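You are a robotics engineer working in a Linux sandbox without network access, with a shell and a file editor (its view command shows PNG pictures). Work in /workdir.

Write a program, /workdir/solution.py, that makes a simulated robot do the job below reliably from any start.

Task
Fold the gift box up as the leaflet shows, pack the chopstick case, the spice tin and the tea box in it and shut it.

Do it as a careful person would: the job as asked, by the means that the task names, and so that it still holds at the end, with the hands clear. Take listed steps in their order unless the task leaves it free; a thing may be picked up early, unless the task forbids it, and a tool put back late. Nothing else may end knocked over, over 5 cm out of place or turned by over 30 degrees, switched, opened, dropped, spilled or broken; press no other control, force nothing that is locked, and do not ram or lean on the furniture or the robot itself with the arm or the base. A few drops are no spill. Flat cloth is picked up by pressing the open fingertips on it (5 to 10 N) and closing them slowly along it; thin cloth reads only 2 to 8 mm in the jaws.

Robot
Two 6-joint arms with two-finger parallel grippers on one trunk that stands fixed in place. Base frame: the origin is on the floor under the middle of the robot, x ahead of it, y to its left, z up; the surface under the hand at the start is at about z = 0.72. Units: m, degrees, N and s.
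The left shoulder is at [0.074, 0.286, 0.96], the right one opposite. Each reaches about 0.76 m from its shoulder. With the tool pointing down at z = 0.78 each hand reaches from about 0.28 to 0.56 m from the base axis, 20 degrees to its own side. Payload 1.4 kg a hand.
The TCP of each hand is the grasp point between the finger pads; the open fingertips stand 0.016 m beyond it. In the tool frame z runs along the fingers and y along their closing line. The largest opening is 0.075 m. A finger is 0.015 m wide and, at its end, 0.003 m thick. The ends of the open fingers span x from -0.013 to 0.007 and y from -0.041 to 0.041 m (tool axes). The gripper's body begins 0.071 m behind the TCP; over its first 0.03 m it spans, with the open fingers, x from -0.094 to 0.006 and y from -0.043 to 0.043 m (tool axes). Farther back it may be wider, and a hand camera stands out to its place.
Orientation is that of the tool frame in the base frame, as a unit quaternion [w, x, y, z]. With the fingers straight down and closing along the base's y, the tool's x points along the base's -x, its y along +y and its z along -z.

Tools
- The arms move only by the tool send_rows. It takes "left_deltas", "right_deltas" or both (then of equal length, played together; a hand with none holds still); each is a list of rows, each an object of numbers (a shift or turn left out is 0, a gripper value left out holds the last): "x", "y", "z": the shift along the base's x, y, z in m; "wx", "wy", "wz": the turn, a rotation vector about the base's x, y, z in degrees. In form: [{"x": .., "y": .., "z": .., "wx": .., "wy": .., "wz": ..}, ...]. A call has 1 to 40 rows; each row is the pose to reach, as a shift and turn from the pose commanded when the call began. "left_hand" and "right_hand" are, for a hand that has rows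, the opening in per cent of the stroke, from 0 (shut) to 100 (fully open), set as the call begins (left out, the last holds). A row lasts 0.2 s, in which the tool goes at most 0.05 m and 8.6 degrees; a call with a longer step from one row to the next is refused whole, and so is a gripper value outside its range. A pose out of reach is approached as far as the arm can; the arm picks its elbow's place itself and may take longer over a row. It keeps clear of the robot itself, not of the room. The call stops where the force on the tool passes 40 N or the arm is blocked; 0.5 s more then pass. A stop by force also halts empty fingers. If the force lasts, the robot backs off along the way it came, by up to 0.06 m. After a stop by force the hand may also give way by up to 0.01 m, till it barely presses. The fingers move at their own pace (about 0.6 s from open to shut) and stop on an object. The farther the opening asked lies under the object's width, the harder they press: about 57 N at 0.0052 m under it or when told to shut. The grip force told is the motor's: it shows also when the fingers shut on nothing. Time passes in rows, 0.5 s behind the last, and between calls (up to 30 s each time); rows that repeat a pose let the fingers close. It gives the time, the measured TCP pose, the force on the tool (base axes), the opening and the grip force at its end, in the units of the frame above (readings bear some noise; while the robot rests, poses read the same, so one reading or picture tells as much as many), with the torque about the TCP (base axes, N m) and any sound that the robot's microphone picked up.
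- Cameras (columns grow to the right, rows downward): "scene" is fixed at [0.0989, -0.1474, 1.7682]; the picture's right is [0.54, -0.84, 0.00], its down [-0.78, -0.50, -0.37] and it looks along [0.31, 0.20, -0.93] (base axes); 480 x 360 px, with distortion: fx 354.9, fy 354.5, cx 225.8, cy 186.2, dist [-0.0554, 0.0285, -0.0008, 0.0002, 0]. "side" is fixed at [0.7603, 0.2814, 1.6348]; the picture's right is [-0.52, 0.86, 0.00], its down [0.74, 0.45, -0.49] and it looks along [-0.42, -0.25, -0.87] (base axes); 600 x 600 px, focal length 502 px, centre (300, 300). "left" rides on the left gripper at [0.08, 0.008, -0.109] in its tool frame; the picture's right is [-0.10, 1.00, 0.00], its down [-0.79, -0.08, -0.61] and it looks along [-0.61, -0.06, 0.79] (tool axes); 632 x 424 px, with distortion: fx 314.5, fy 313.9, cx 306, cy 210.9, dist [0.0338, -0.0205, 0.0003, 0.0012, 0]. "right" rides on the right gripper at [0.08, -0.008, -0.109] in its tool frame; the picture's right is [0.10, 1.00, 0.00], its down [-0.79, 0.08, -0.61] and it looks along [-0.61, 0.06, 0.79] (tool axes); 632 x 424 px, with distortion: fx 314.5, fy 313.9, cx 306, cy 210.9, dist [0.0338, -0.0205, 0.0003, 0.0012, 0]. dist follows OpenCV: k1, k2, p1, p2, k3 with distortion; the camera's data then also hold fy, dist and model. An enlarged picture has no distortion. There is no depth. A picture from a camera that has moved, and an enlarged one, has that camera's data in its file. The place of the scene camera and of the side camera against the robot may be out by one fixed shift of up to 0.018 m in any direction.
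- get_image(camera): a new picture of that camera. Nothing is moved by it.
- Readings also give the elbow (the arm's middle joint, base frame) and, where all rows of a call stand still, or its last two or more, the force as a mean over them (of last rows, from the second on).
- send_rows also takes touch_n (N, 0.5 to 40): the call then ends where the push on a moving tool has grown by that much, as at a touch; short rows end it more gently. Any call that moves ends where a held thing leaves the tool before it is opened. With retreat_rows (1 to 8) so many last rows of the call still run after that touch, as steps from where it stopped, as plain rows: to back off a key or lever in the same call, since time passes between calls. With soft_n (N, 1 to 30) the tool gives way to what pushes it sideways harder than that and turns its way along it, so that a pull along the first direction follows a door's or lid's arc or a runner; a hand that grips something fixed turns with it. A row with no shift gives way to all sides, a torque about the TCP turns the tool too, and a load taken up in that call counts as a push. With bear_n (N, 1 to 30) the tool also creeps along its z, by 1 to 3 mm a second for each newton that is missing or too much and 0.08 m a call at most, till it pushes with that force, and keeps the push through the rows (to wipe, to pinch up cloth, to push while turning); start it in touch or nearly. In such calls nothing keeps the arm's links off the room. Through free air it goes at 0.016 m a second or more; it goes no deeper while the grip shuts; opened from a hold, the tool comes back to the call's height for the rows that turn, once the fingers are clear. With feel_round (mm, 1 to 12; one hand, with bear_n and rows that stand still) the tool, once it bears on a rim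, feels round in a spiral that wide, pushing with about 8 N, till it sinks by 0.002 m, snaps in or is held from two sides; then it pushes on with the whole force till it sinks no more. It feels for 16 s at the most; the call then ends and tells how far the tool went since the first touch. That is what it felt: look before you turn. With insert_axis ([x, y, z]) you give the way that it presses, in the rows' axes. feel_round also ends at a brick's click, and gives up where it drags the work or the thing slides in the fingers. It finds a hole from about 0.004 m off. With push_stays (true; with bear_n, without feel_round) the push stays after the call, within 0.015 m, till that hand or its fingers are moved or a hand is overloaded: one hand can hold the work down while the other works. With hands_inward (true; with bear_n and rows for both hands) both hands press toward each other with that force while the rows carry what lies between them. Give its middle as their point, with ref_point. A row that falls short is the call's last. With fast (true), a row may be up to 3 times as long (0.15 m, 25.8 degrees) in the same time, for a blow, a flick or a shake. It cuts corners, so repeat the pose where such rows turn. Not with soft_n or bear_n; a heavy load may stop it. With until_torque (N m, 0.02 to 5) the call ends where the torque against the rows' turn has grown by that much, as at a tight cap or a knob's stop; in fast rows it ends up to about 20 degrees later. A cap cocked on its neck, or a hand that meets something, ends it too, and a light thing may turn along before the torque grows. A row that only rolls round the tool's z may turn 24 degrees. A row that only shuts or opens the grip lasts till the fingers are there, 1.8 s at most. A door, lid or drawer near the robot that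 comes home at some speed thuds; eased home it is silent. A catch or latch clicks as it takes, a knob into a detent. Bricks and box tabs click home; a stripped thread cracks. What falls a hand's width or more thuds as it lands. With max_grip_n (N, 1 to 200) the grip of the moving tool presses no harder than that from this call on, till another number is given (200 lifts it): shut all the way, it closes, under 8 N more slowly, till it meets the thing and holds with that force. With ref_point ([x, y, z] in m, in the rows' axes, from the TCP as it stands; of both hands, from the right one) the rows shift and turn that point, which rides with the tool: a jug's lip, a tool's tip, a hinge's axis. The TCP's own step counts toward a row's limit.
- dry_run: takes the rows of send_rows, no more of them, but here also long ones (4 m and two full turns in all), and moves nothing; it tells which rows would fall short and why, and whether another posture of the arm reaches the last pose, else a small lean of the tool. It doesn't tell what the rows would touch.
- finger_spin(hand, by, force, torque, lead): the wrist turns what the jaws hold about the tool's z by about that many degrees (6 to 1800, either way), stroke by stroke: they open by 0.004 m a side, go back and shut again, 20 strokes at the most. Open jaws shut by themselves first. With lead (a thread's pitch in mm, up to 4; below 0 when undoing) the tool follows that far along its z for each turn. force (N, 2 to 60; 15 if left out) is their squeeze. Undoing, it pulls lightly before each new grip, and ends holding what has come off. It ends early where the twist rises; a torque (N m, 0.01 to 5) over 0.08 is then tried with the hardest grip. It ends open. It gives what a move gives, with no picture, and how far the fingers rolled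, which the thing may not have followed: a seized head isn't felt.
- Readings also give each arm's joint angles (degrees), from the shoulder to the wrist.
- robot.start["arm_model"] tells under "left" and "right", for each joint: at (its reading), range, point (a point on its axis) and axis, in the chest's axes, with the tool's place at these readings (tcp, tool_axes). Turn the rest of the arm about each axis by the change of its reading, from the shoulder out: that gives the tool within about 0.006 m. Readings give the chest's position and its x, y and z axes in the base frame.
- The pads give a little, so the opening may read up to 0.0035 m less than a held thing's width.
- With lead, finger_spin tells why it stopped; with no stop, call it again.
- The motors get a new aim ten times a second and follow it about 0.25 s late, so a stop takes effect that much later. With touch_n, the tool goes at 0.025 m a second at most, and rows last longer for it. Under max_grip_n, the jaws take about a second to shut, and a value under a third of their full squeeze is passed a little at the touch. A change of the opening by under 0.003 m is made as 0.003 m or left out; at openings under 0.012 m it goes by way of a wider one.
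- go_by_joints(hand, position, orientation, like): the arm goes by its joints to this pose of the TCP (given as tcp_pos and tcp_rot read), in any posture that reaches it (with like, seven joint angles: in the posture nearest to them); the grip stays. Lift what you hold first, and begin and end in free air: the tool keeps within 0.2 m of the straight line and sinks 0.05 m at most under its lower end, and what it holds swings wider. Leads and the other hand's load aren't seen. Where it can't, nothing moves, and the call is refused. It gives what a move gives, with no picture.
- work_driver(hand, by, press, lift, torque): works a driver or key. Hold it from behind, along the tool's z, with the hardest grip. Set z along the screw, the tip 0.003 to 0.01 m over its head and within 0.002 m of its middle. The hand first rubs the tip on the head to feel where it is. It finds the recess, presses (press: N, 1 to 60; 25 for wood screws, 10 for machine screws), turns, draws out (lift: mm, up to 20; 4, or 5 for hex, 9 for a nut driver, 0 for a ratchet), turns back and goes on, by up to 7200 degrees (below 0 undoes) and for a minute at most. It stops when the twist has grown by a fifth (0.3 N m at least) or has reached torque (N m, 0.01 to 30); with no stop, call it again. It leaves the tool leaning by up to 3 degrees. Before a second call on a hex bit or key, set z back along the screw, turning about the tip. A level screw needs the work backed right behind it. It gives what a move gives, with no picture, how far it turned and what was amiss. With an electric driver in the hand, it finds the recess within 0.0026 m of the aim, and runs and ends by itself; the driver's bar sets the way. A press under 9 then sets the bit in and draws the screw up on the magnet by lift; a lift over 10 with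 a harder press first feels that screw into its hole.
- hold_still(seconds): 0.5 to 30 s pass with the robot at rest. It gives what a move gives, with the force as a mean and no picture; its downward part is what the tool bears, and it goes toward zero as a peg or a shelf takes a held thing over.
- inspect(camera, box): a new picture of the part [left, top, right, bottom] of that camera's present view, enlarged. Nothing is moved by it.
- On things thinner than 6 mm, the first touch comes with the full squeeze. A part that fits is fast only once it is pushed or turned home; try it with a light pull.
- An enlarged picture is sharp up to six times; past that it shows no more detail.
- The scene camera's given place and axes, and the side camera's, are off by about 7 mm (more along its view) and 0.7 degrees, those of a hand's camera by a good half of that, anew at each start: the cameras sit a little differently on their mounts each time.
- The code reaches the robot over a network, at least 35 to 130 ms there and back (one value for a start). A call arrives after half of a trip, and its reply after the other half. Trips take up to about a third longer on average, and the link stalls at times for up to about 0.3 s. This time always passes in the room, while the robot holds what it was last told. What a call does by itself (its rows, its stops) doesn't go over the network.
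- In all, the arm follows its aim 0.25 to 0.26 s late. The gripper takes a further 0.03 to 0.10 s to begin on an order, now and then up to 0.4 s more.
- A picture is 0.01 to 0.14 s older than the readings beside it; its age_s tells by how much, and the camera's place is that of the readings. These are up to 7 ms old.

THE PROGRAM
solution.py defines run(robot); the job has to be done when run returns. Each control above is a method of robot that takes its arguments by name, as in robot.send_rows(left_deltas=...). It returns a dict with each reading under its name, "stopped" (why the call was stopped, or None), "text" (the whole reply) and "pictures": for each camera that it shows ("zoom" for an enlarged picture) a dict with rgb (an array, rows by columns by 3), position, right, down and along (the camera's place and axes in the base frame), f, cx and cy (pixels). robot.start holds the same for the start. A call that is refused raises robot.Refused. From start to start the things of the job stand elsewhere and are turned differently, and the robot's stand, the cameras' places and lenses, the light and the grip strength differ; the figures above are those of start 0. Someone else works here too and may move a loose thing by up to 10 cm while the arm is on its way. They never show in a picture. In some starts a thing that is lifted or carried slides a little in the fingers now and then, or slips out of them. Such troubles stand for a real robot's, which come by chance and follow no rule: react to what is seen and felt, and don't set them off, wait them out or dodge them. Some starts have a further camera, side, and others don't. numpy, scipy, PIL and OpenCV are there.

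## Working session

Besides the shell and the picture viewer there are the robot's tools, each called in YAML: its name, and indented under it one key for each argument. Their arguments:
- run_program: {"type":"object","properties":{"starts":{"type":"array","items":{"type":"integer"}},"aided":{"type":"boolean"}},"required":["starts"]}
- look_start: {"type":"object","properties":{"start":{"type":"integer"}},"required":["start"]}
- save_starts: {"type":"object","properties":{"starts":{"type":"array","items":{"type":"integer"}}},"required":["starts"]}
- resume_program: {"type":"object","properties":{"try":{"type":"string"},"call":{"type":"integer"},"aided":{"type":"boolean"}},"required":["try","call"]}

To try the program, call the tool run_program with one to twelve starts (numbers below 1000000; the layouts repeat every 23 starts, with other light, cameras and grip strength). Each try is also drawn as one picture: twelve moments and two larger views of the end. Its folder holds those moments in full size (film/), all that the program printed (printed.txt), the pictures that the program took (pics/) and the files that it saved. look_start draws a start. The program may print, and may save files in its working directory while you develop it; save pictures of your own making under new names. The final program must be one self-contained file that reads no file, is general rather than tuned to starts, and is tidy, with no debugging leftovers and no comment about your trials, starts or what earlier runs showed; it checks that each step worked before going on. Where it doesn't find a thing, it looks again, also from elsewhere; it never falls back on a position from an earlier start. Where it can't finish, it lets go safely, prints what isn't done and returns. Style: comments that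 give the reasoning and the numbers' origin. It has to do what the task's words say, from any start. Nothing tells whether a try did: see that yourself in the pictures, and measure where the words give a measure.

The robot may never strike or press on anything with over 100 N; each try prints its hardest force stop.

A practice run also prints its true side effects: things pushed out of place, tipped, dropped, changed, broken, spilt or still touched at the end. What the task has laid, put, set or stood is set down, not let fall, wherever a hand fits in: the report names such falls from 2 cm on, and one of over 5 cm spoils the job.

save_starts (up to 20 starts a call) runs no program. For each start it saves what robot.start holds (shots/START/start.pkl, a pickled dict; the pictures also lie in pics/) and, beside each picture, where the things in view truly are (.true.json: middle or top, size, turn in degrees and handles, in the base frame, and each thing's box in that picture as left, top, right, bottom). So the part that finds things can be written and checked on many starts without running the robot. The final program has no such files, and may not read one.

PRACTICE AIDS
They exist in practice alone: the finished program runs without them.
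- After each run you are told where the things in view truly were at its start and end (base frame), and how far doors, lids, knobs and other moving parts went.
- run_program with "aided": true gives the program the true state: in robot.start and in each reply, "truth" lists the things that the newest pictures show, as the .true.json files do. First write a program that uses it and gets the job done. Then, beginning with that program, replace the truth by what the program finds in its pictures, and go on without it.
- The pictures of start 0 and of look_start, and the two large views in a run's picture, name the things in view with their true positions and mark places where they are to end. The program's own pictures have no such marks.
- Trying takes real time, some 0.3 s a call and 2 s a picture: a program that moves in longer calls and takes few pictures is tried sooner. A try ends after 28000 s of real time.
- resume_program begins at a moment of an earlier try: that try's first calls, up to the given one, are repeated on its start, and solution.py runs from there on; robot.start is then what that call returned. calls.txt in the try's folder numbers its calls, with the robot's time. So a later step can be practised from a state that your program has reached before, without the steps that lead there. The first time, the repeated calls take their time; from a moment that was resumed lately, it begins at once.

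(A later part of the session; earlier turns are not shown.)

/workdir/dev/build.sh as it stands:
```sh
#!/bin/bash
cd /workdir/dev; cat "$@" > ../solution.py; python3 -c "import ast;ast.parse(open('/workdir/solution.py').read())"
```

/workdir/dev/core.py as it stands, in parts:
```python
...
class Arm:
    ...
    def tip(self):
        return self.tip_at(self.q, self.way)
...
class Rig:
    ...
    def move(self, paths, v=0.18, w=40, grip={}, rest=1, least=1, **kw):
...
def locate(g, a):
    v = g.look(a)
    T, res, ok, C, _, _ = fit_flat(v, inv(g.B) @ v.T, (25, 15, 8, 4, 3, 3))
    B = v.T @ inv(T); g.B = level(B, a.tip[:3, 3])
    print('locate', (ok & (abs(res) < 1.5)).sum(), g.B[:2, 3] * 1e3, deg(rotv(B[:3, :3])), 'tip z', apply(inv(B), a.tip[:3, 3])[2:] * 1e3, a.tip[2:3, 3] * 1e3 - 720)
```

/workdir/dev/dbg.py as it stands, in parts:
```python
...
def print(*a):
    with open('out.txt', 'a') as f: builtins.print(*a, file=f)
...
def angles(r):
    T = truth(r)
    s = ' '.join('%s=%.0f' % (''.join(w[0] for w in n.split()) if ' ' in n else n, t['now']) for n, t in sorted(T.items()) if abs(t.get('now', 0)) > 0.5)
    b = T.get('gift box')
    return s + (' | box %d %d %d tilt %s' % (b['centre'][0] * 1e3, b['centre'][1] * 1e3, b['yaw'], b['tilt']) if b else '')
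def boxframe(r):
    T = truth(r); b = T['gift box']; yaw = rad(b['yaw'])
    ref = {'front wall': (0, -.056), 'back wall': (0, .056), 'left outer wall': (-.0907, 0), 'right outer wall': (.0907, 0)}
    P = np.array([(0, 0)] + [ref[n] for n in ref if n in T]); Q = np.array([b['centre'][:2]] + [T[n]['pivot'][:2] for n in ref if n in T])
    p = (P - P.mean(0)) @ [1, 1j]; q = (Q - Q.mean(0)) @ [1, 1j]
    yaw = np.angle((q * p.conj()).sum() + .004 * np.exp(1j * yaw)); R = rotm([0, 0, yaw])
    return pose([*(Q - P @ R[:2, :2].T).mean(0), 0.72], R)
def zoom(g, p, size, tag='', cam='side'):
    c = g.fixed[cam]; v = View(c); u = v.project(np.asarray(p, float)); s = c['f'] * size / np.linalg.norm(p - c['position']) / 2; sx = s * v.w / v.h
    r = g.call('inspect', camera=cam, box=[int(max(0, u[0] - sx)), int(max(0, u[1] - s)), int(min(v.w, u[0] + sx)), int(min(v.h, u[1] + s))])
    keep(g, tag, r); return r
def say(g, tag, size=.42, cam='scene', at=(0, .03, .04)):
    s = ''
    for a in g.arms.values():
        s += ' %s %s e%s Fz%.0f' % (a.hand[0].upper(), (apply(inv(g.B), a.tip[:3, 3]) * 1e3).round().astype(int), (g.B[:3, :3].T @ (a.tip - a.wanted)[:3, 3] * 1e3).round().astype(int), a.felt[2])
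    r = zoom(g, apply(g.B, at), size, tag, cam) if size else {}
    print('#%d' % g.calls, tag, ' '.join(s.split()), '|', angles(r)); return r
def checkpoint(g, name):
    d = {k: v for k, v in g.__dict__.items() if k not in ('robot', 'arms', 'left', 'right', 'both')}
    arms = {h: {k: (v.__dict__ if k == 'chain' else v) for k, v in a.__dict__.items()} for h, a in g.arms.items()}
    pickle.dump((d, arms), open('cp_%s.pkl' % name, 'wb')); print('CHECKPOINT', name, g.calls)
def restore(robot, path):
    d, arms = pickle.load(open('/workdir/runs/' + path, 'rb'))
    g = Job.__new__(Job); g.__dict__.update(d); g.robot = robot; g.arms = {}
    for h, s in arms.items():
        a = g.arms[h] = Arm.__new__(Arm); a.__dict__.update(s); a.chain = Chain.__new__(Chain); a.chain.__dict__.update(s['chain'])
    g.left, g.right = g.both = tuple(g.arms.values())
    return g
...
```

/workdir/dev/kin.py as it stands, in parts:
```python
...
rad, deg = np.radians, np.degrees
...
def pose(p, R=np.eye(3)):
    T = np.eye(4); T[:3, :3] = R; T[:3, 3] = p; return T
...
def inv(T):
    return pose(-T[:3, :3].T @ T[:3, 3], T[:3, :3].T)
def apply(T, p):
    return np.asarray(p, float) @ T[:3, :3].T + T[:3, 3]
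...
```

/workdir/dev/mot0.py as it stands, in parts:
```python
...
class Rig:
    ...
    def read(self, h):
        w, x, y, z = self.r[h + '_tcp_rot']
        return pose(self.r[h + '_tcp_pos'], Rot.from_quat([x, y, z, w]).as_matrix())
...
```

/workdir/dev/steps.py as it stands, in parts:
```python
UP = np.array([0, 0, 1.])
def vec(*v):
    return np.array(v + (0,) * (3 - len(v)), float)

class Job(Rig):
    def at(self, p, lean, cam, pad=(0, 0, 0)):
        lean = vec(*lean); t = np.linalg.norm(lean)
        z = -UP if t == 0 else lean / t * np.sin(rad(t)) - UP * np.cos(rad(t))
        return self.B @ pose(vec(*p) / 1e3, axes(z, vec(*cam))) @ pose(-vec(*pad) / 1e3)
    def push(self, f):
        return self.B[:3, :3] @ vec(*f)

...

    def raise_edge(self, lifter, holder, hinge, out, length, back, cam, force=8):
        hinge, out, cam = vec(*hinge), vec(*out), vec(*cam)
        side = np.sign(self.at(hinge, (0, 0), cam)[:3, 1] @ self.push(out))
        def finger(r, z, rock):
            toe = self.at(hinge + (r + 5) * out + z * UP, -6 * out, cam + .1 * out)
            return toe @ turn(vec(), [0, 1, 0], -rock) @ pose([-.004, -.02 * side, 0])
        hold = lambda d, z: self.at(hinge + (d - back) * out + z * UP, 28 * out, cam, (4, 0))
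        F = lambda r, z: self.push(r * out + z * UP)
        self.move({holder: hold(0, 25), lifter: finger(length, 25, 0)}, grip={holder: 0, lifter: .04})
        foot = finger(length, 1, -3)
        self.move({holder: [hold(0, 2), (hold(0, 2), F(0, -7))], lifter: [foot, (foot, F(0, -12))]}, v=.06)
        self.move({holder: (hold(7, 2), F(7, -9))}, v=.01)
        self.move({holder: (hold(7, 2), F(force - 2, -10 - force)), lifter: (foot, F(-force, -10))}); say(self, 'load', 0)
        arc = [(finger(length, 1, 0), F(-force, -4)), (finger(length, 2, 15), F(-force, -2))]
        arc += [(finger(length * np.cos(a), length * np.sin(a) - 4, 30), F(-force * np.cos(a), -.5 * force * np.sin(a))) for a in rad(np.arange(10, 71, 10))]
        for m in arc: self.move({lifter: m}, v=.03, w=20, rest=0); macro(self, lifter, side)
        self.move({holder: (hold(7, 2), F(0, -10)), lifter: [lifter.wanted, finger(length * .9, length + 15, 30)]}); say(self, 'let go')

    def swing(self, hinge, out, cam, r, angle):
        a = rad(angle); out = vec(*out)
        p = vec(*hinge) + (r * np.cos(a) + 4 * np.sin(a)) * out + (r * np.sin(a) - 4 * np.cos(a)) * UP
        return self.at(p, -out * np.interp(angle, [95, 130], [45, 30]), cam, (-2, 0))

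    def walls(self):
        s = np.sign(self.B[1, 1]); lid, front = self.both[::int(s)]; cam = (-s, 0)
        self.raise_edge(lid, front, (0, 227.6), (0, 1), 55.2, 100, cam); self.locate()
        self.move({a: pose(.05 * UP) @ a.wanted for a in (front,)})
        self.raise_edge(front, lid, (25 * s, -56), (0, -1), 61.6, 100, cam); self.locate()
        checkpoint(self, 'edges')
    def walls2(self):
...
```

View /workdir/dev/t.png

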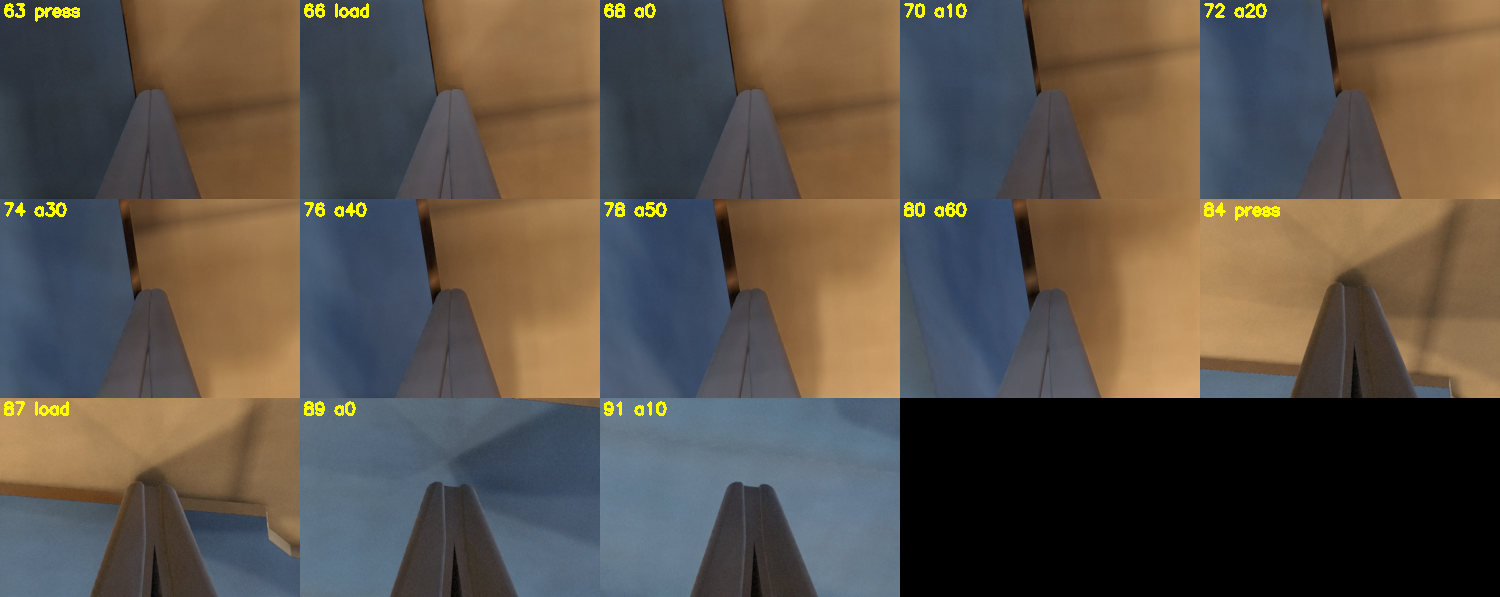

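```bash
cd /workdir/dev
python3 - <<'E'
s=open('steps.py').read()
a=s.index("    def raise_edge"); b=s.index("    def swing")
s=s[:a]+'''    def raise_edge(self, lifter, holder, hinge, out, length, back, cam, force=8):
        hinge, out, cam = vec(*hinge), vec(*out), vec(*cam)
        finger = lambda r, z: self.at(hinge + (r + 3) * out + z * UP, (0, 0), cam, (-2, 0))
        hold = lambda d, z: self.at(hinge + (d - back) * out + z * UP, 30 * out, cam)
        F = lambda r, z: self.push(r * out + z * UP)
        self.move({holder: hold(0, 20), lifter: finger(length + 5, 20)}, grip={holder: 0, lifter: 0})
        foot = finger(length + 5, 0)
        self.move({holder: [hold(0, 2), (hold(0, 2), F(0, -7))], lifter: [foot, (foot, F(0, -8))]}, v=.03)
        self.move({holder: (hold(8, 2), F(7, -9))}, v=.015)
        self.move({holder: (hold(5, 2), F(force - 1, -10 - force)), lifter: (foot, F(-force, -8))}); say(self, 'load', 0)
        arc = [(finger(length * np.cos(a) + 4, length * np.sin(a) + 1), F(-force * np.cos(a), 2 - force * np.sin(a))) for a in rad(np.arange(0, 71, 10))]
        self.move({lifter: arc}, v=.03); say(self, 'lifted')
        self.move({holder: (hold(5, 2), F(0, -10)), lifter: [lifter.wanted, finger(length * .9, length + 15)]}, v=.06); say(self, 'let go')

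'''+s[b:]
s=s.replace("55.2, 100, cam","55.2, 80, cam").replace("61.6, 100, cam","61.6, 80, cam")
open('steps.py','w').write(s)
E
cat > e7.py <<'E'
Job.locate = true_locate
def run(robot):
    g = restore(robot, '024_start4/cp_side.pkl')
    g.walls(); g.walls2()
E
./build.sh kin.py vis0.py core.py steps.py dbg.py e7.py
```

```text
(no output)
```

resume_program:
  try: "024_start4"
  call: 60
  aided: true

```text
start 4: the program ran to its end; ended at 160 s after 40 calls; force stops 0; side effects: none; picture: runs/032_start4/film.png
truly, at the start (base frame, m): gift box middle [0.332, 0.069, 0.721], turned -90.0 degrees; chopstick case middle [0.431, 0.337, 0.728], turned 170.0 degrees; gift box inside top [0.336, 0.069, 0.722], turned -90.0 degrees; spice tin middle [0.288, -0.252, 0.729], turned 9.0 degrees; tea box middle [0.471, -0.228, 0.729], turned 17.0 degrees; gift box right inner wall middle [0.332, -0.119, 0.721], turned to 0.0 degrees (shut 90.0, open 0.0); gift box right wall top middle [0.332, -0.087, 0.721], turned to 0.0 degrees (shut 90.0, open 0.0); gift box right outer wall middle [0.332, -0.053, 0.721], turned to -0.0 degrees (shut 90.0, open 0.0); gift box left outer wall middle [0.333, 0.191, 0.721], turned to -0.0 degrees (shut 90.0, open 0.0); gift box left back ear middle [0.418, 0.182, 0.721], turned to 0.0 degrees (shut 90.0, open 0.0); gift box back wall middle [0.419, 0.068, 0.721], turned to -0.0 degrees (shut 90.0, open 0.0); gift box right front ear middle [0.247, -0.044, 0.721], turned to -0.0 degrees (shut 90.0, open 0.0); gift box left wall top middle [0.333, 0.224, 0.721], turned to 0.0 degrees (shut 90.0, open 0.0); gift box right back ear middle [0.417, -0.045, 0.721], turned to 0.0 degrees (shut 90.0, open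 0.0); gift box left front ear middle [0.247, 0.182, 0.721], turned to -0.0 degrees (shut 90.0, open 0.0); gift box front wall middle [0.246, 0.069, 0.721], turned to 0.0 degrees (shut 90.0, open 0.0)
truly, at the end (base frame, m): gift box middle [0.394, -0.026, 0.721], turned -3.0 degrees; chopstick case middle [0.431, 0.337, 0.728], turned 170.0 degrees; gift box inside top [0.394, -0.022, 0.722], turned -3.0 degrees; spice tin middle [0.288, -0.252, 0.729], turned 9.0 degrees; tea box middle [0.471, -0.228, 0.729], turned 17.0 degrees; gift box lid middle [0.402, 0.147, 0.721], turned to 0.0 degrees (shut 90.0, open 0.0); gift box back wall middle [0.398, 0.061, 0.721], turned to -0.0 degrees (shut 90.0, open 0.0); gift box tuck flap middle [0.406, 0.229, 0.723], turned to 3.3 degrees (shut 90.0, open 0.0); gift box left lid wing middle [0.297, 0.153, 0.721], turned to 0.1 degrees (shut 90.0, open 0.0); gift box right lid wing middle [0.508, 0.143, 0.721], turned to 0.1 degrees (shut 90.0, open 0.0); gift box front wall middle [0.391, -0.077, 0.751], turned to 99.4 degrees (shut 90.0, open 0.0); gift box left back ear middle [0.285, 0.065, 0.721], turned to 0.0 degrees (shut 90.0, open 0.0); gift box right back ear middle [0.511, 0.054, 0.721], turned to 0.1 degrees (shut 90.0, open 0.0); gift box left front ear middle [0.284, -0.089, 0.753], turned to -44.1 degrees (shut 90.0, open 0.0); gift box right front ear middle [0.497, -0.099, 0.753], turned to -44.1 degrees (shut 90.0, open 0.0); gift box left outer wall middle [0.272, -0.02, 0.721], turned to -0.0 degrees (shut 90.0, open 0.0)
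truly, parts that move: gift box right inner wall turns from 90 (shut) to 0 (open) degrees: 0 at the start, 0 to 0.1 on the way, 0.1 at the end; gift box right wall top turns from 90 (shut) to 0 (open) degrees: 0 at the start, -0.1 to 0 on the way, -0.1 at the end; gift box right outer wall turns from 90 (shut) to 0 (open) degrees: -0 at the start, -0 to -0 on the way, 0 at the end; gift box left outer wall turns from 90 (shut) to 0 (open) degrees: -0 at the start, -0 to 0.1 on the way, -0 at the end; gift box left back ear turns from 90 (shut) to 0 (open) degrees: 0 at the start, 0 to 0 on the way, 0 at the end; gift box back wall turns from 90 (shut) to 0 (open) degrees: -0 at the start, -0 to -0 on the way, -0 at the end; gift box right front ear turns from 90 (shut) to 0 (open) degrees: -0 at the start, -77.9 to -0 on the way, -44.1 at the end; gift box left wall top turns from 90 (shut) to 0 (open) degrees: 0 at the start, 0 to 0 on the way, 0 at the end
```

```bash
cd /workdir; dev/last 4 400 lifted front under up left over free stand done | cut -c1-200
```

```text
032_start4
#64 load L [ -4 289 -2] e[-2 -2 -2] Fz13 R [ -6 152 -3] e[-6 0 -5] Fz13 | 
#66 lifted L [ -3 235 44] e[ -1 -18 -9] Fz-3 R [ -6 152 -3] e[-5 0 -5] Fz13 | tf=3 | box 391 -27 -3 tilt 0
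#68 let go L [ -2 277 70] e[ 0 -3 0] Fz-3 R [ -3 150 -2] e[-3 -3 -4] Fz8 | tf=3 | box 391 -27 -3 tilt 0
#69 locate tf=3 | box 391 -27 -3 tilt 0
#74 load L [25 15 -2] e[ 0 -4 -5] Fz12 R [ 21 -124 -3] e[-2 1 -3] Fz12 | 
#76 lifted L [26 15 -2] e[ 1 -4 -4] Fz12 R [ 21 -92 53] e[-2 -7 -6] Fz3 | fw=64 | box 392 -37 -3 tilt 0
#78 let go L [28 17 -2] e[ 2 -2 -4] Fz6 R [ 23 -120 75] e[ 0 -5 -1] Fz-1 | fw=30 | box 392 -37 -3 tilt 0
#79 locate fw=30 | box 392 -37 -3 tilt 0
CHECKPOINT edges 79
#82 front L [27 32 -2] e[ 3 4 -4] Fz6 R [ 23 -19 30] e[ 0 -2 3] Fz4 | fw=135 | box 393 -31 -3 tilt 0
#84 front flat L [27 32 -2] e[ 3 4 -4] Fz6 R [ 23 -12 16] e[ 0 -4 11] Fz16 | fw=152 lfe=-31 rfe=-31 | box 393 -31 -3 tilt 0
#87 under L [ -2 258 33] e[0 0 1] Fz-3 R [23 -9 8] e[0 0 3] Fz11 | fw=166 lfe=-77 rfe=-77 tf=3 | box 393 -31 -3 tilt 0
#89 up L [-3 37 46] e[-1 -2 -1] Fz1 R [23 -9 8] e[ 0 -1 3] Fz12 | fw=166 lfe=-78 rfe=-78 | box 393 -31 -3 tilt 0
#91 left L [-3 37 47] e[-1 -1 0] Fz2 R [ -1 -222 69] e[ 0 -2 -1] Fz1 | fw=99 lfe=-44 rfe=-44 | box 394 -26 -3 tilt 0
#93 over L [-1 9 13] e[ 1 1 -2] Fz2 R [ -1 -223 70] e[-1 -3 -1] Fz2 | fw=99 lfe=-44 rfe=-44 | box 394 -26 -3 tilt 0
#95 free L [ 1 161 60] e[0 1 0] Fz-3 R [ -1 -223 70] e[-1 -3 -1] Fz1 | fw=99 lfe=-44 tf=3 | box 394 -26 -3 tilt 0
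#96 locate fw=99 lfe=-44 tf=3 | box 394 -26 -3 tilt 0
#98 stand L [ 0 150 61] e[1 1 1] Fz-2 R [ 0 68 199] e[ 0 1 -1] Fz-1 | fw=99 tf=3 | box 394 -26 -3 tilt 0
#100 done L [ 0 150 61] e[1 1 1] Fz-4 R [ 0 -60 151] e[1 0 1] Fz-0 | fw=99 lfe=-44 rfe=-44 tf=3 | box 394 -26 -3 tilt 0
CHECKPOINT walls 100
```

View /workdir/dev/t.png

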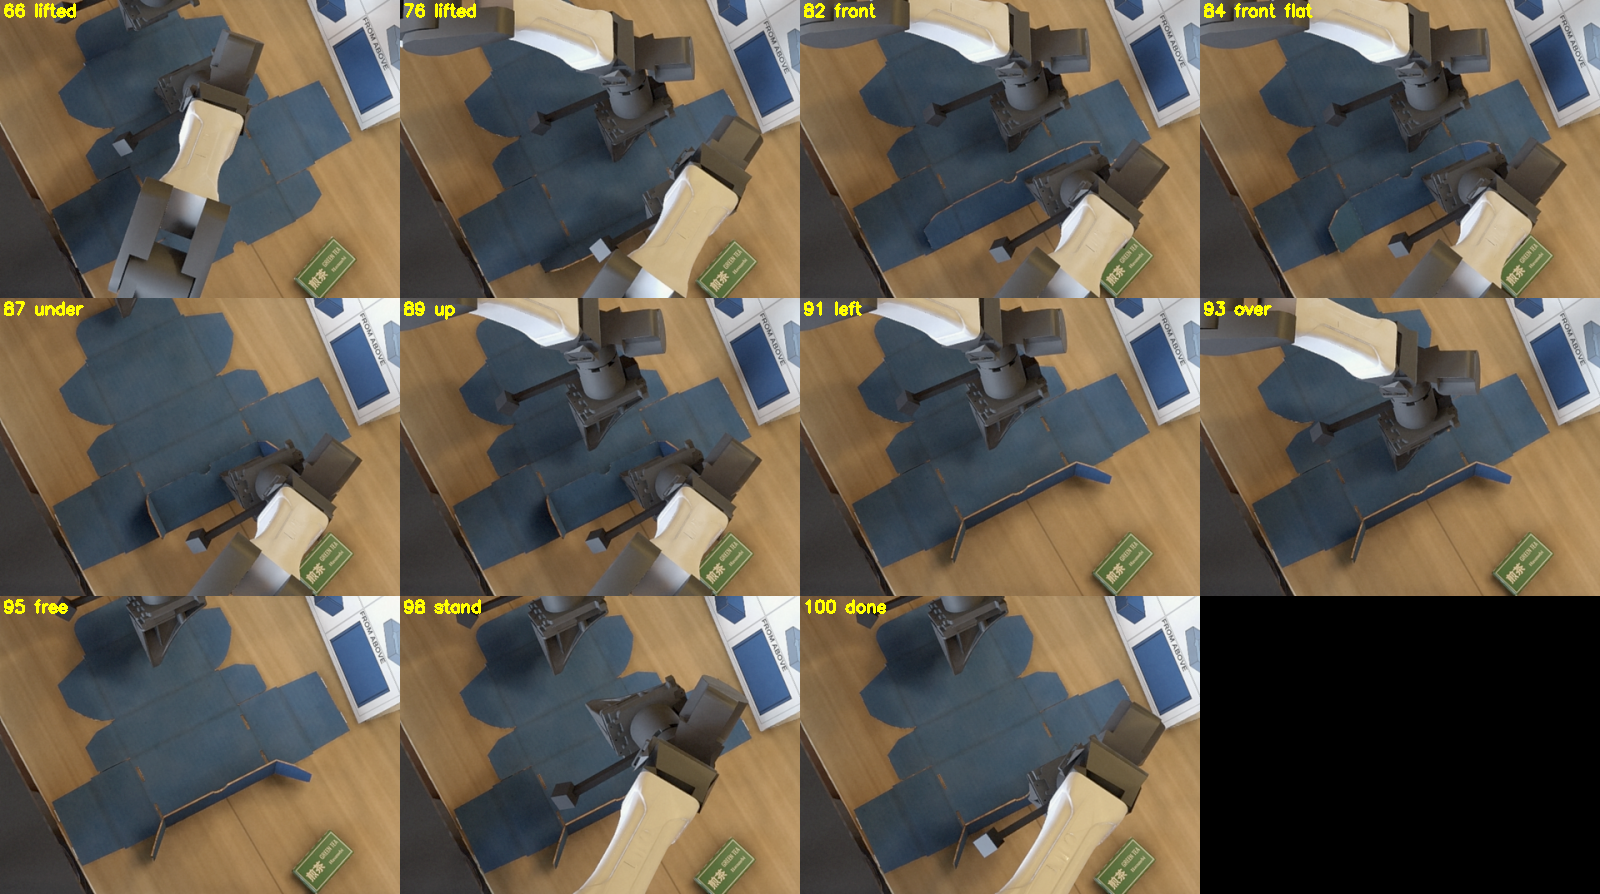

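```bash
cd /workdir/dev
python3 - <<'E'
s=open('steps.py').read()
a=s.index("    def raise_edge")
s=s[:a]+'''    def where(self, a):
        return apply(inv(self.B), a.tip[:3, 3]) * 1e3
    def raise_edge(self, lifter, holder, hinge, out, length, hold, cam, force=9):
        hinge, out, cam = vec(*hinge), vec(*out), vec(*cam)
        finger = lambda r, z: self.at(hinge + (r + 3) * out + z * UP, -6 * out, cam, (-2, 0))
        held = lambda d, z: pose(self.push(d * out + z * UP) / 1e3) @ self.at(*hold)
        F = lambda r, z: self.push(r * out + z * UP)
        for attempt in range(5):
            self.move({holder: held(0, 20), lifter: finger(length + 5, 20)}, grip={holder: 0, lifter: 0}); self.locate()
            foot = finger(length + 5, 0)
            self.move({holder: [held(0, 2), (held(0, 2), F(0, -7))], lifter: [foot, (foot, F(0, -8))]}, v=.03)
            self.move({holder: (held(8, 2), F(7, -9))}, v=.015)
            self.move({holder: (held(5, 2), F(force - 1, -10 - force)), lifter: [(foot, F(-force, -8)), (foot, F(-force, -2))]})
            foot = self.where(lifter)
            arc = [(finger(length * np.cos(a) + 4, length * np.sin(a) + 1), F(-force * np.cos(a), 2 - force * np.sin(a))) for a in rad(np.arange(0, 56, 11))]
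            self.move({lifter: arc}, v=.02)
            short = length - np.linalg.norm(self.where(lifter) - foot + length * out); say(self, 'lifted %.0f' % short)
            self.move({holder: (held(5, 2), F(0, -10)), lifter: [lifter.wanted, finger(length + 15, length)]}, v=.06)
            if short < 7: return
        raise RuntimeError('edge')

    def swing(self, hinge, out, cam, r, angle):
        a = rad(angle); out = vec(*out)
        p = vec(*hinge) + (r * np.cos(a) + 4 * np.sin(a)) * out + (r * np.sin(a) - 4 * np.cos(a)) * UP
        return self.at(p, -out * np.interp(angle, [95, 130], [45, 30]), cam, (-2, 0))

    def walls(self):
        s = np.sign(self.B[1, 1]); lid, front = self.both[::int(s)]; cam = (-s, 0)
        self.raise_edge(lid, front, (0, 227.6), (0, 1), 55.2, ((0, 148), (0, 30), cam), cam)
        self.move({front: [front.wanted, pose(.04 * UP) @ front.wanted]})
        self.raise_edge(front, lid, (25 * s, -56), (0, -1), 61.6, ((25 * s, 24), (0, -30), cam), cam); self.locate()
        wall = lambda r, a: self.swing((25 * s, -56), (0, -1), cam, r, a)
        self.move({front: self.at((25 * s, -140, 40), (0, 45), cam)})
        self.move({front: [wall(80, 8), wall(52, 12)] + [wall(48, a) for a in range(27, 148, 20)] + [(wall(48, 147), -3 * UP)]}, v=.08, rest=10); say(self, 'front')
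        self.move({lid: [lid.wanted, pose(.07 * UP) @ lid.wanted, self.at((0, 310, 50), (0, -45), cam)]}); say(self, 'front')
        self.move({front: [wall(48, a) for a in (140, 120, 100, 80)] + [self.at((0, -90, 85), (0, 30), cam)]}, v=.08); self.locate()
        hold = lambda y, z: self.at((0, y, z), (0, 30), cam)
        self.move({front: [hold(-15, 85), hold(12, 15)]})
        self.move({front: [hold(15, 2), (hold(15, 2), -10 * UP)]}, v=.03); say(self, 'held')
        wall = lambda r, a: self.swing((0, 56), (0, 1), cam, r, a)
        self.move({lid: [wall(250, 2.6), wall(216, 3), wall(205, 10)]}, v=.08); say(self, 'under')
        self.move({lid: [wall(190, a) for a in range(20, 81, 15)] + [wall(120, 88), wall(50, 92), wall(50, 118)]}, v=.12); say(self, 'up')
        self.move({front: [front.wanted, hold(-30, 80), hold(-180, 90)]}); say(self, 'left')
        self.move({lid: [wall(50, 132), wall(50, 147), (wall(50, 147), -3 * UP)]}, v=.05, rest=30); say(self, 'over')
        self.move({lid: [wall(50, a) for a in (140, 120, 100, 80)] + [self.at((0, 180, 60), (0, -45), cam)]}, v=.08); say(self, 'free'); self.locate()
        checkpoint(self, 'walls')
'''
open('steps.py','w').write(s)
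E
sed -i 's/; g.walls2()//' e7.py; ./build.sh kin.py vis0.py core.py steps.py dbg.py e7.py
```

```text
(no output)
```

resume_program:
  try: "024_start4"
  call: 60
  aided: true

```text
start 4: the program crashed; ended at 196 s after 65 calls; force stops 0; side effects: gift box is still touched; picture: runs/033_start4/film.png
truly, at the start (base frame, m): gift box middle [0.332, 0.069, 0.721], turned -90.0 degrees; chopstick case middle [0.431, 0.337, 0.728], turned 170.0 degrees; gift box inside top [0.336, 0.069, 0.722], turned -90.0 degrees; spice tin middle [0.288, -0.252, 0.729], turned 9.0 degrees; tea box middle [0.471, -0.228, 0.729], turned 17.0 degrees; gift box right inner wall middle [0.332, -0.119, 0.721], turned to 0.0 degrees (shut 90.0, open 0.0); gift box right wall top middle [0.332, -0.087, 0.721], turned to 0.0 degrees (shut 90.0, open 0.0); gift box right outer wall middle [0.332, -0.053, 0.721], turned to -0.0 degrees (shut 90.0, open 0.0); gift box left outer wall middle [0.333, 0.191, 0.721], turned to -0.0 degrees (shut 90.0, open 0.0); gift box left back ear middle [0.418, 0.182, 0.721], turned to 0.0 degrees (shut 90.0, open 0.0); gift box back wall middle [0.419, 0.068, 0.721], turned to -0.0 degrees (shut 90.0, open 0.0); gift box right front ear middle [0.247, -0.044, 0.721], turned to -0.0 degrees (shut 90.0, open 0.0); gift box left wall top middle [0.333, 0.224, 0.721], turned to 0.0 degrees (shut 90.0, open 0.0); gift box right back ear middle [0.417, -0.045, 0.721], turned to 0.0 degrees (shut 90.0, open 0.0); gift box left front ear middle [0.247, 0.182, 0.721], turned to -0.0 degrees (shut 90.0, open 0.0); gift box front wall middle [0.246, 0.069, 0.721], turned to 0.0 degrees (shut 90.0, open 0.0)
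truly, at the end (base frame, m): gift box middle [0.388, -0.058, 0.721], turned -3.0 degrees; chopstick case middle [0.431, 0.337, 0.728], turned 170.0 degrees; gift box inside top [0.389, -0.054, 0.722], turned -3.0 degrees; spice tin middle [0.288, -0.252, 0.729], turned 9.0 degrees; tea box middle [0.471, -0.228, 0.729], turned 17.0 degrees; gift box back wall middle [0.393, 0.029, 0.721], turned to 0.0 degrees (shut 90.0, open 0.0); gift box front wall middle [0.384, -0.145, 0.721], turned to 0.0 degrees (shut 90.0, open 0.0); gift box right outer wall middle [0.51, -0.065, 0.721], turned to 0.0 degrees (shut 90.0, open 0.0); gift box right back ear middle [0.506, 0.021, 0.721], turned to 0.1 degrees (shut 90.0, open 0.0); gift box right front ear middle [0.497, -0.149, 0.721], turned to 0.0 degrees (shut 90.0, open 0.0); gift box right wall top middle [0.543, -0.067, 0.721], turned to -0.1 degrees (shut 90.0, open 0.0); gift box lid middle [0.398, 0.115, 0.721], turned to -0.0 degrees (shut 90.0, open 0.0); gift box left back ear middle [0.28, 0.033, 0.721], turned to 0.0 degrees (shut 90.0, open 0.0); gift box left outer wall middle [0.267, -0.052, 0.721], turned to 0.0 degrees (shut 90.0, open 0.0); gift box left front ear middle [0.271, -0.137, 0.721], turned to 0.0 degrees (shut 90.0, open 0.0); gift box right inner wall middle [0.576, -0.068, 0.721], turned to 0.1 degrees (shut 90.0, open 0.0)
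truly, parts that move: gift box right inner wall turns from 90 (shut) to 0 (open) degrees: 0 at the start, 0 to 0.1 on the way, 0.1 at the end; gift box right wall top turns from 90 (shut) to 0 (open) degrees: 0 at the start, -0.1 to 0 on the way, -0.1 at the end; gift box right outer wall turns from 90 (shut) to 0 (open) degrees: -0 at the start, -0 to -0 on the way, 0 at the end; gift box left outer wall turns from 90 (shut) to 0 (open) degrees: -0 at the start, -0 to -0 on the way, 0 at the end; gift box left back ear turns from 90 (shut) to 0 (open) degrees: 0 at the start, 0 to 0 on the way, 0 at the end; gift box back wall turns from 90 (shut) to 0 (open) degrees: -0 at the start, -0 to -0 on the way, 0 at the end; gift box right front ear turns from 90 (shut) to 0 (open) degrees: -0 at the start, -0 to -0 on the way, 0 at the end; gift box left wall top turns from 90 (shut) to 0 (open) degrees: 0 at the start, 0 to 0 on the way, 0 at the end
Traceback (most recent call last):
  File "solution.py", line 467, in run
    g.walls()
    ~~~~~~~^^
  File "solution.py", line 392, in walls
    self.raise_edge(front, lid, (25 * s, -56), (0, -1), 61.6, ((25 * s, 24), (0, -30), cam), cam); self.locate()
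    ~~~~~~~~~~~~~~~^^^^^^^^^^^^^^^^^^^^^^^^^^^^^^^^^^^^^^^^^^^^^^^^^^^^^^^^^^^^^^^^^^^^^^^^^^^^^^
  File "solution.py", line 381, in raise_edge
    raise RuntimeError('edge')
RuntimeError: edge
```

```bash
cd /workdir; dev/last 4 400 front held under up left over free | cut -c1-200
```

```text
033_start4
#62 locate  | box 391 -31 -3 tilt 0
#67 lifted 14 L [ -4 237 39] e[ -2 -29 -7] Fz-3 R [ -1 153 -4] e[-1 0 -6] Fz15 |  | box 391 -27 -3 tilt 0
#70 locate  | box 390 -30 -3 tilt 0
#75 lifted 12 L [ -3 237 41] e[ -1 -30 -6] Fz-3 R [ -3 154 -4] e[-3 1 -6] Fz14 | tf=2 | box 390 -25 -3 tilt 0
#78 locate tf=2 | box 388 -28 -3 tilt 0
#83 lifted -0 L [ -2 262 44] e[ 0 -5 -2] Fz1 R [ -5 152 -3] e[-5 -1 -5] Fz14 | tf=61 | box 389 -24 -3 tilt 0
#87 locate  | box 389 -24 -3 tilt 0
#92 lifted 13 L [25 11 -2] e[ 0 -8 -4] Fz13 R [ 19 -78 45] e[-3 20 -6] Fz-2 |  | box 389 -35 -3 tilt 0
#95 locate  | box 389 -32 -3 tilt 0
#100 lifted 12 L [25 14 -2] e[ 0 -5 -4] Fz13 R [ 18 -78 45] e[-5 20 -7] Fz-3 |  | box 390 -41 -3 tilt 0
#103 locate  | box 390 -39 -3 tilt 0
#108 lifted 12 L [22 11 -2] e[-3 -8 -4] Fz12 R [ 19 -78 45] e[-4 20 -6] Fz-4 |  | box 390 -49 -3 tilt 0
#111 locate  | box 390 -44 -3 tilt 0
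#116 lifted 11 L [23 14 -2] e[-3 -5 -4] Fz14 R [ 16 -73 47] e[-7 25 -5] Fz-3 |  | box 389 -51 -3 tilt 0
#119 locate  | box 389 -49 -3 tilt 0
#124 lifted 12 L [23 11 -2] e[-3 -7 -4] Fz12 R [ 20 -78 45] e[-3 20 -6] Fz-3 |  | box 388 -59 -3 tilt 0Traceback (most recent call last):
  File "/workdir/dev/sheet.py", line 18, in <module>
    ims=[];L=[l for l in L if ok(l)];H=int(W*max(l['pic']['rgb'].shape[0]/l['pic']['rgb'].shape[1] for l in L))
                                             ~~~^^^^^^^^^^^^^^^^^^^^^^^^^^^^^^^^^^^^^^^^^^^^^^^^^^^^^^^^^^^^^^
ValueError: max() iterable argument is empty
```

View /workdir/dev/t.png

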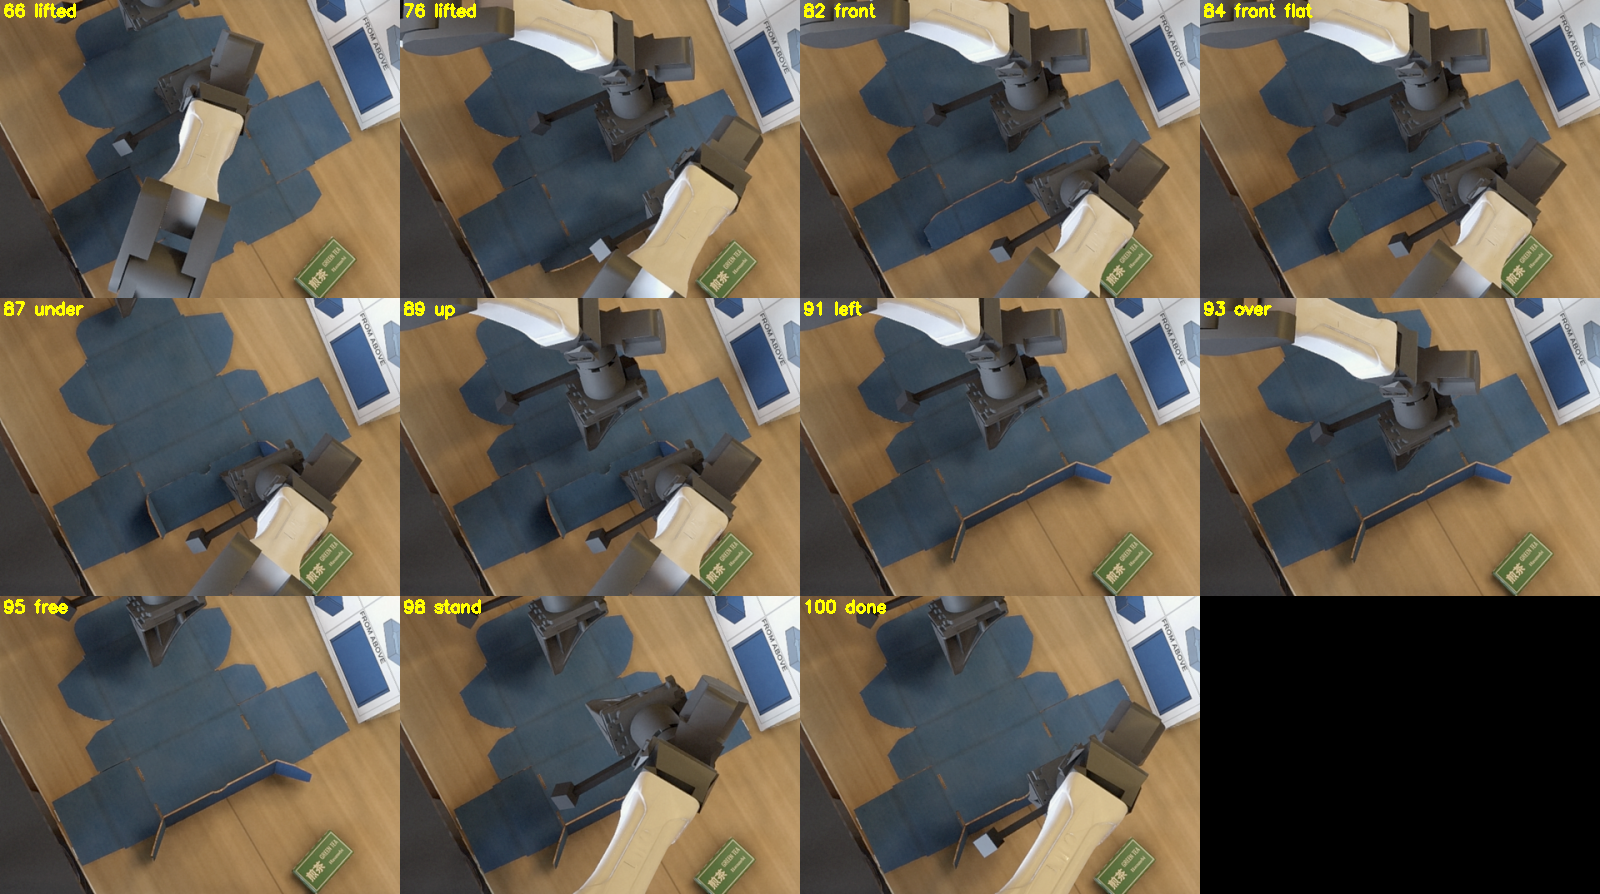

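```bash
cd /workdir/dev; cat > e8.py <<'E'
def quiet(g):
    r = zoom(g, apply(g.B, (0, .03, .04)), .6, 'locate', 'scene'); g.B = boxframe(r); return r
def lift(g, lifter, holder, hinge, out, length, tilt, pitch, yaw, N, press=8):
    hinge, out, cam = vec(*hinge), vec(*out), vec(-1)
    toe = 4 if pitch > 0 else -8 if pitch < 0 else -2
    finger = lambda r, z: g.at(hinge + (r + 3) * out + z * UP, -tilt * out - pitch * cam, cam - np.tan(rad(yaw)) * out, (toe, 0))
    hold = lambda d, z: g.at(hinge + (d - 85) * out + z * UP, 40 * out, cam)
    F = lambda r, z: g.push(r * out + z * UP)
    g.move({holder: hold(0, 15), lifter: finger(length + 5, 15)}, grip={holder: 0, lifter: 0}); quiet(g)
    foot = finger(length + 5, 0)
    g.move({holder: [hold(0, 2), (hold(0, 2), F(0, -7))], lifter: [foot, (foot, F(0, -press))]}, v=.03)
    g.move({holder: (hold(9, 2), F(7, -9))}, v=.015)
    g.move({holder: (hold(5, 2), F(N - 1, -10 - N)), lifter: (foot, F(-N, -press))}); f = g.where(lifter); res = []
    for z in (5, 10, 10, 10):
        g.move({lifter: (finger(length + 4, z), F(-N, 1))}, v=.03, rest=0 if len(res) < 2 else 10); res.append((g.where(lifter) - f) @ out)
        if res[-1] < -10: break
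    print(lifter.hand, (tilt, pitch, yaw, N), f, np.array(res))
    g.move({holder: [holder.wanted, hold(0, 20)], lifter: [lifter.wanted, finger(length + 8, 20)]})
def run(robot):
    g = restore(robot, '024_start4/cp_side.pkl')
    for p in ((6, 0, 0, 8), (0, 0, 0, 8), (-8, 0, 0, 8), (0, 8, 8, 8), (0, -8, -8, 8), (-8, 8, 8, 8), (-8, -8, -8, 8), (0, 0, 8, 8), (0, 0, -8, 8), (0, 0, 0, 5), (0, 0, 0, 12)):
        lift(g, g.left, g.right, (0, 227.6), (0, 1), 55.2, *p)
        lift(g, g.right, g.left, (28, -56), (0, -1), 61.6, *p); print('    ', angles(quiet(g)))
E
./build.sh kin.py vis0.py core.py steps.py dbg.py e8.py
```

```text
(no output)
```

resume_program:
  try: "024_start4"
  call: 60
  aided: true

```text
start 4: the program ran to its end; ended at 440 s after 228 calls; force stops 0; side effects: none; picture: runs/034_start4/film.png
truly, at the start (base frame, m): gift box middle [0.332, 0.069, 0.721], turned -90.0 degrees; chopstick case middle [0.431, 0.337, 0.728], turned 170.0 degrees; gift box inside top [0.336, 0.069, 0.722], turned -90.0 degrees; spice tin middle [0.288, -0.252, 0.729], turned 9.0 degrees; tea box middle [0.471, -0.228, 0.729], turned 17.0 degrees; gift box right inner wall middle [0.332, -0.119, 0.721], turned to 0.0 degrees (shut 90.0, open 0.0); gift box right wall top middle [0.332, -0.087, 0.721], turned to 0.0 degrees (shut 90.0, open 0.0); gift box right outer wall middle [0.332, -0.053, 0.721], turned to -0.0 degrees (shut 90.0, open 0.0); gift box left outer wall middle [0.333, 0.191, 0.721], turned to -0.0 degrees (shut 90.0, open 0.0); gift box left back ear middle [0.418, 0.182, 0.721], turned to 0.0 degrees (shut 90.0, open 0.0); gift box back wall middle [0.419, 0.068, 0.721], turned to -0.0 degrees (shut 90.0,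 open 0.0); gift box right front ear middle [0.247, -0.044, 0.721], turned to -0.0 degrees (shut 90.0, open 0.0); gift box left wall top middle [0.333, 0.224, 0.721], turned to 0.0 degrees (shut 90.0, open 0.0); gift box right back ear middle [0.417, -0.045, 0.721], turned to 0.0 degrees (shut 90.0, open 0.0); gift box left front ear middle [0.247, 0.182, 0.721], turned to -0.0 degrees (shut 90.0, open 0.0); gift box front wall middle [0.246, 0.069, 0.721], turned to 0.0 degrees (shut 90.0, open 0.0)
truly, at the end (base frame, m): gift box middle [0.394, -0.073, 0.721], turned -5.0 degrees; chopstick case middle [0.431, 0.337, 0.728], turned 170.0 degrees; gift box inside top [0.395, -0.069, 0.722], turned -5.0 degrees; spice tin middle [0.288, -0.252, 0.729], turned 9.0 degrees; tea box middle [0.471, -0.229, 0.729], turned 15.0 degrees; gift box front wall middle [0.387, -0.16, 0.721], turned to 0.3 degrees (shut 90.0, open 0.0); gift box back wall middle [0.402, 0.014, 0.721], turned to -0.2 degrees (shut 90.0, open 0.0); gift box right back ear middle [0.514, 0.002, 0.721], turned to 0.1 degrees (shut 90.0, open 0.0); gift box right front ear middle [0.499, -0.168, 0.721], turned to 0.0 degrees (shut 90.0, open 0.0); gift box right outer wall middle [0.516, -0.084, 0.721], turned to -0.0 degrees (shut 90.0, open 0.0); gift box lid middle [0.409, 0.099, 0.721], turned to 0.0 degrees (shut 90.0, open 0.0); gift box right wall top middle [0.549, -0.087, 0.721], turned to -0.1 degrees (shut 90.0, open 0.0); gift box left front ear middle [0.274, -0.148, 0.721], turned to 0.0 degrees (shut 90.0, open 0.0); gift box left back ear middle [0.289, 0.022, 0.721], turned to 0.0 degrees (shut 90.0, open 0.0); gift box right lid wing middle [0.515, 0.091, 0.721], turned to 0.1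 degrees (shut 90.0, open 0.0); gift box left outer wall middle [0.273, -0.063, 0.721], turned to -0.0 degrees (shut 90.0, open 0.0)
truly, parts that move: gift box right inner wall turns from 90 (shut) to 0 (open) degrees: 0 at the start, 0 to 0.1 on the way, 0.1 at the end; gift box right wall top turns from 90 (shut) to 0 (open) degrees: 0 at the start, -0.1 to 0 on the way, -0.1 at the end; gift box right outer wall turns from 90 (shut) to 0 (open) degrees: -0 at the start, -0 to -0 on the way, -0 at the end; gift box left outer wall turns from 90 (shut) to 0 (open) degrees: -0 at the start, -0 to -0 on the way, -0 at the end; gift box left back ear turns from 90 (shut) to 0 (open) degrees: 0 at the start, 0 to 0 on the way, 0 at the end; gift box back wall turns from 90 (shut) to 0 (open) degrees: -0 at the start, -0.2 to -0 on the way, -0.2 at the end; gift box right front ear turns from 90 (shut) to 0 (open) degrees: -0 at the start, -0 to -0 on the way, 0 at the end; gift box left wall top turns from 90 (shut) to 0 (open) degrees: 0 at the start, 0 to 0 on the way, -0 at the end
```

```bash
cd /workdir; dev/last | cut -c1-160
```

```text
034_start4
left (6, 0, 0, 8) [ -4.3 287.8  -2.2] [1.3 0.7 0.  0. ]
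right (6, 0, 0, 8) [  25.3 -124.4   -2.1] [ -1.   -1.8 -43.7]
      | box 391 -35 -3 tilt 0
left (0, 0, 0, 8) [ -4.9 288.4  -2.8] [0.7 0.  0.  0. ]
right (0, 0, 0, 8) [  25.6 -124.6   -2.7] [-1.1 -1.9 -1.9 -1.9]
      | box 391 -38 -4 tilt 0
left (-8, 0, 0, 8) [ -4.4 288.1  -2.5] [1.  0.4 0.4 0.4]
right (-8, 0, 0, 8) [  28.3 -123.1   -2.5] [-0.6 -1.2 -1.1 -1.1]
      | box 390 -40 -4 tilt 0
left (0, 8, 8, 8) [  0.2 290.8  -1.4] [-1.3 -2.  -2.  -2. ]
right (0, 8, 8, 8) [  32.2 -123.8   -1.1] [-0.1 -0.9 -0.9 -0.9]
      | box 389 -43 -4 tilt 0
left (0, -8, -8, 8) [ -8.  290.4  -1.4] [-1.5 -2.1 -2.1 -2.1]
right (0, -8, -8, 8) [  21.6 -124.2   -2. ] [-0.7 -1.6 -1.4 -1.4]
      | box 390 -48 -4 tilt 0
left (-8, 8, 8, 8) [  1.3 290.4  -1. ] [-1.4 -2.2 -2.1 -2.1]
right (-8, 8, 8, 8) [  30.2 -125.1   -1.4] [-0.8 -0.4 -0.8 -1.3]
      | box 391 -53 -4 tilt 0
left (-8, -8, -8, 8) [ -7.9 291.   -1.3] [-0.8 -1.6 -1.6 -1.6]
right (-8, -8, -8, 8) [  22.3 -123.5   -1.4] [-0.3 -0.9 -0.9 -0.9]
      | box 391 -55 -4 tilt 0
left (0, 0, 8, 8) [ -3.1 289.9  -2.7] [-1.5 -2.3 -2.2 -2.2]
right (0, 0, 8, 8) [  25.3 -125.    -2.5] [-1.  -1.9 -1.9 -1.9]
      | box 391 -60 -5 tilt 0
left (0, 0, -8, 8) [ -4.3 290.8  -2.7] [-1.  -1.9 -2.7 -2.7]
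right (0, 0, -8, 8) [  27.4 -123.6   -2.1] [ -0.4 -29.9]
      | box 393 -65 -5 tilt 0
left (0, 0, 0, 5) [ -2.3 290.5  -2.5] [-1.9 -2.4 -2.3 -2.3]
right (0, 0, 0, 5) [  24.6 -125.4   -2.7] [-0.9 -0.9 -0.9 -0.9]
      | box 394 -70 -5 tilt 0
left (0, 0, 0, 12) [ -4.  288.9  -2.3] [-2.3 -4.  -4.7 -4.7]
right (0, 0, 0, 12) [  28.5 -121.3   -2.4] [-1.5 -2.1 -2.3 -2.3]
      | box 394 -73 -5 tilt 0
```

```bash
cd /workdir/dev; python3 - <<'E'
s=open('steps.py').read()
s=s.replace("-6 * out, cam, (-2, 0))\n        held","10 * out - 6 * cam, cam - .1 * out, (4, 0))\n        held").replace("cam, force=9","cam, force=8")
s=s.replace("lifter: [(foot, F(-force, -8)), (foot, F(-force, -2))]","lifter: (foot, F(-force, -8))").replace("{lifter: arc}, v=.02","{lifter: arc}, v=.03")
s=s.replace("((0, 148), (0, 30), cam)","((0, 143), (0, 40), cam)").replace("((25 * s, 24), (0, -30), cam)","((28 * s, 29), (0, -40), cam)").replace("lid, (25 * s, -56)","lid, (28 * s, -56)")
open('steps.py','w').write(s)
E
./build.sh kin.py vis0.py core.py steps.py dbg.py e7.py; rm t.png
```

```text
(no output)
```

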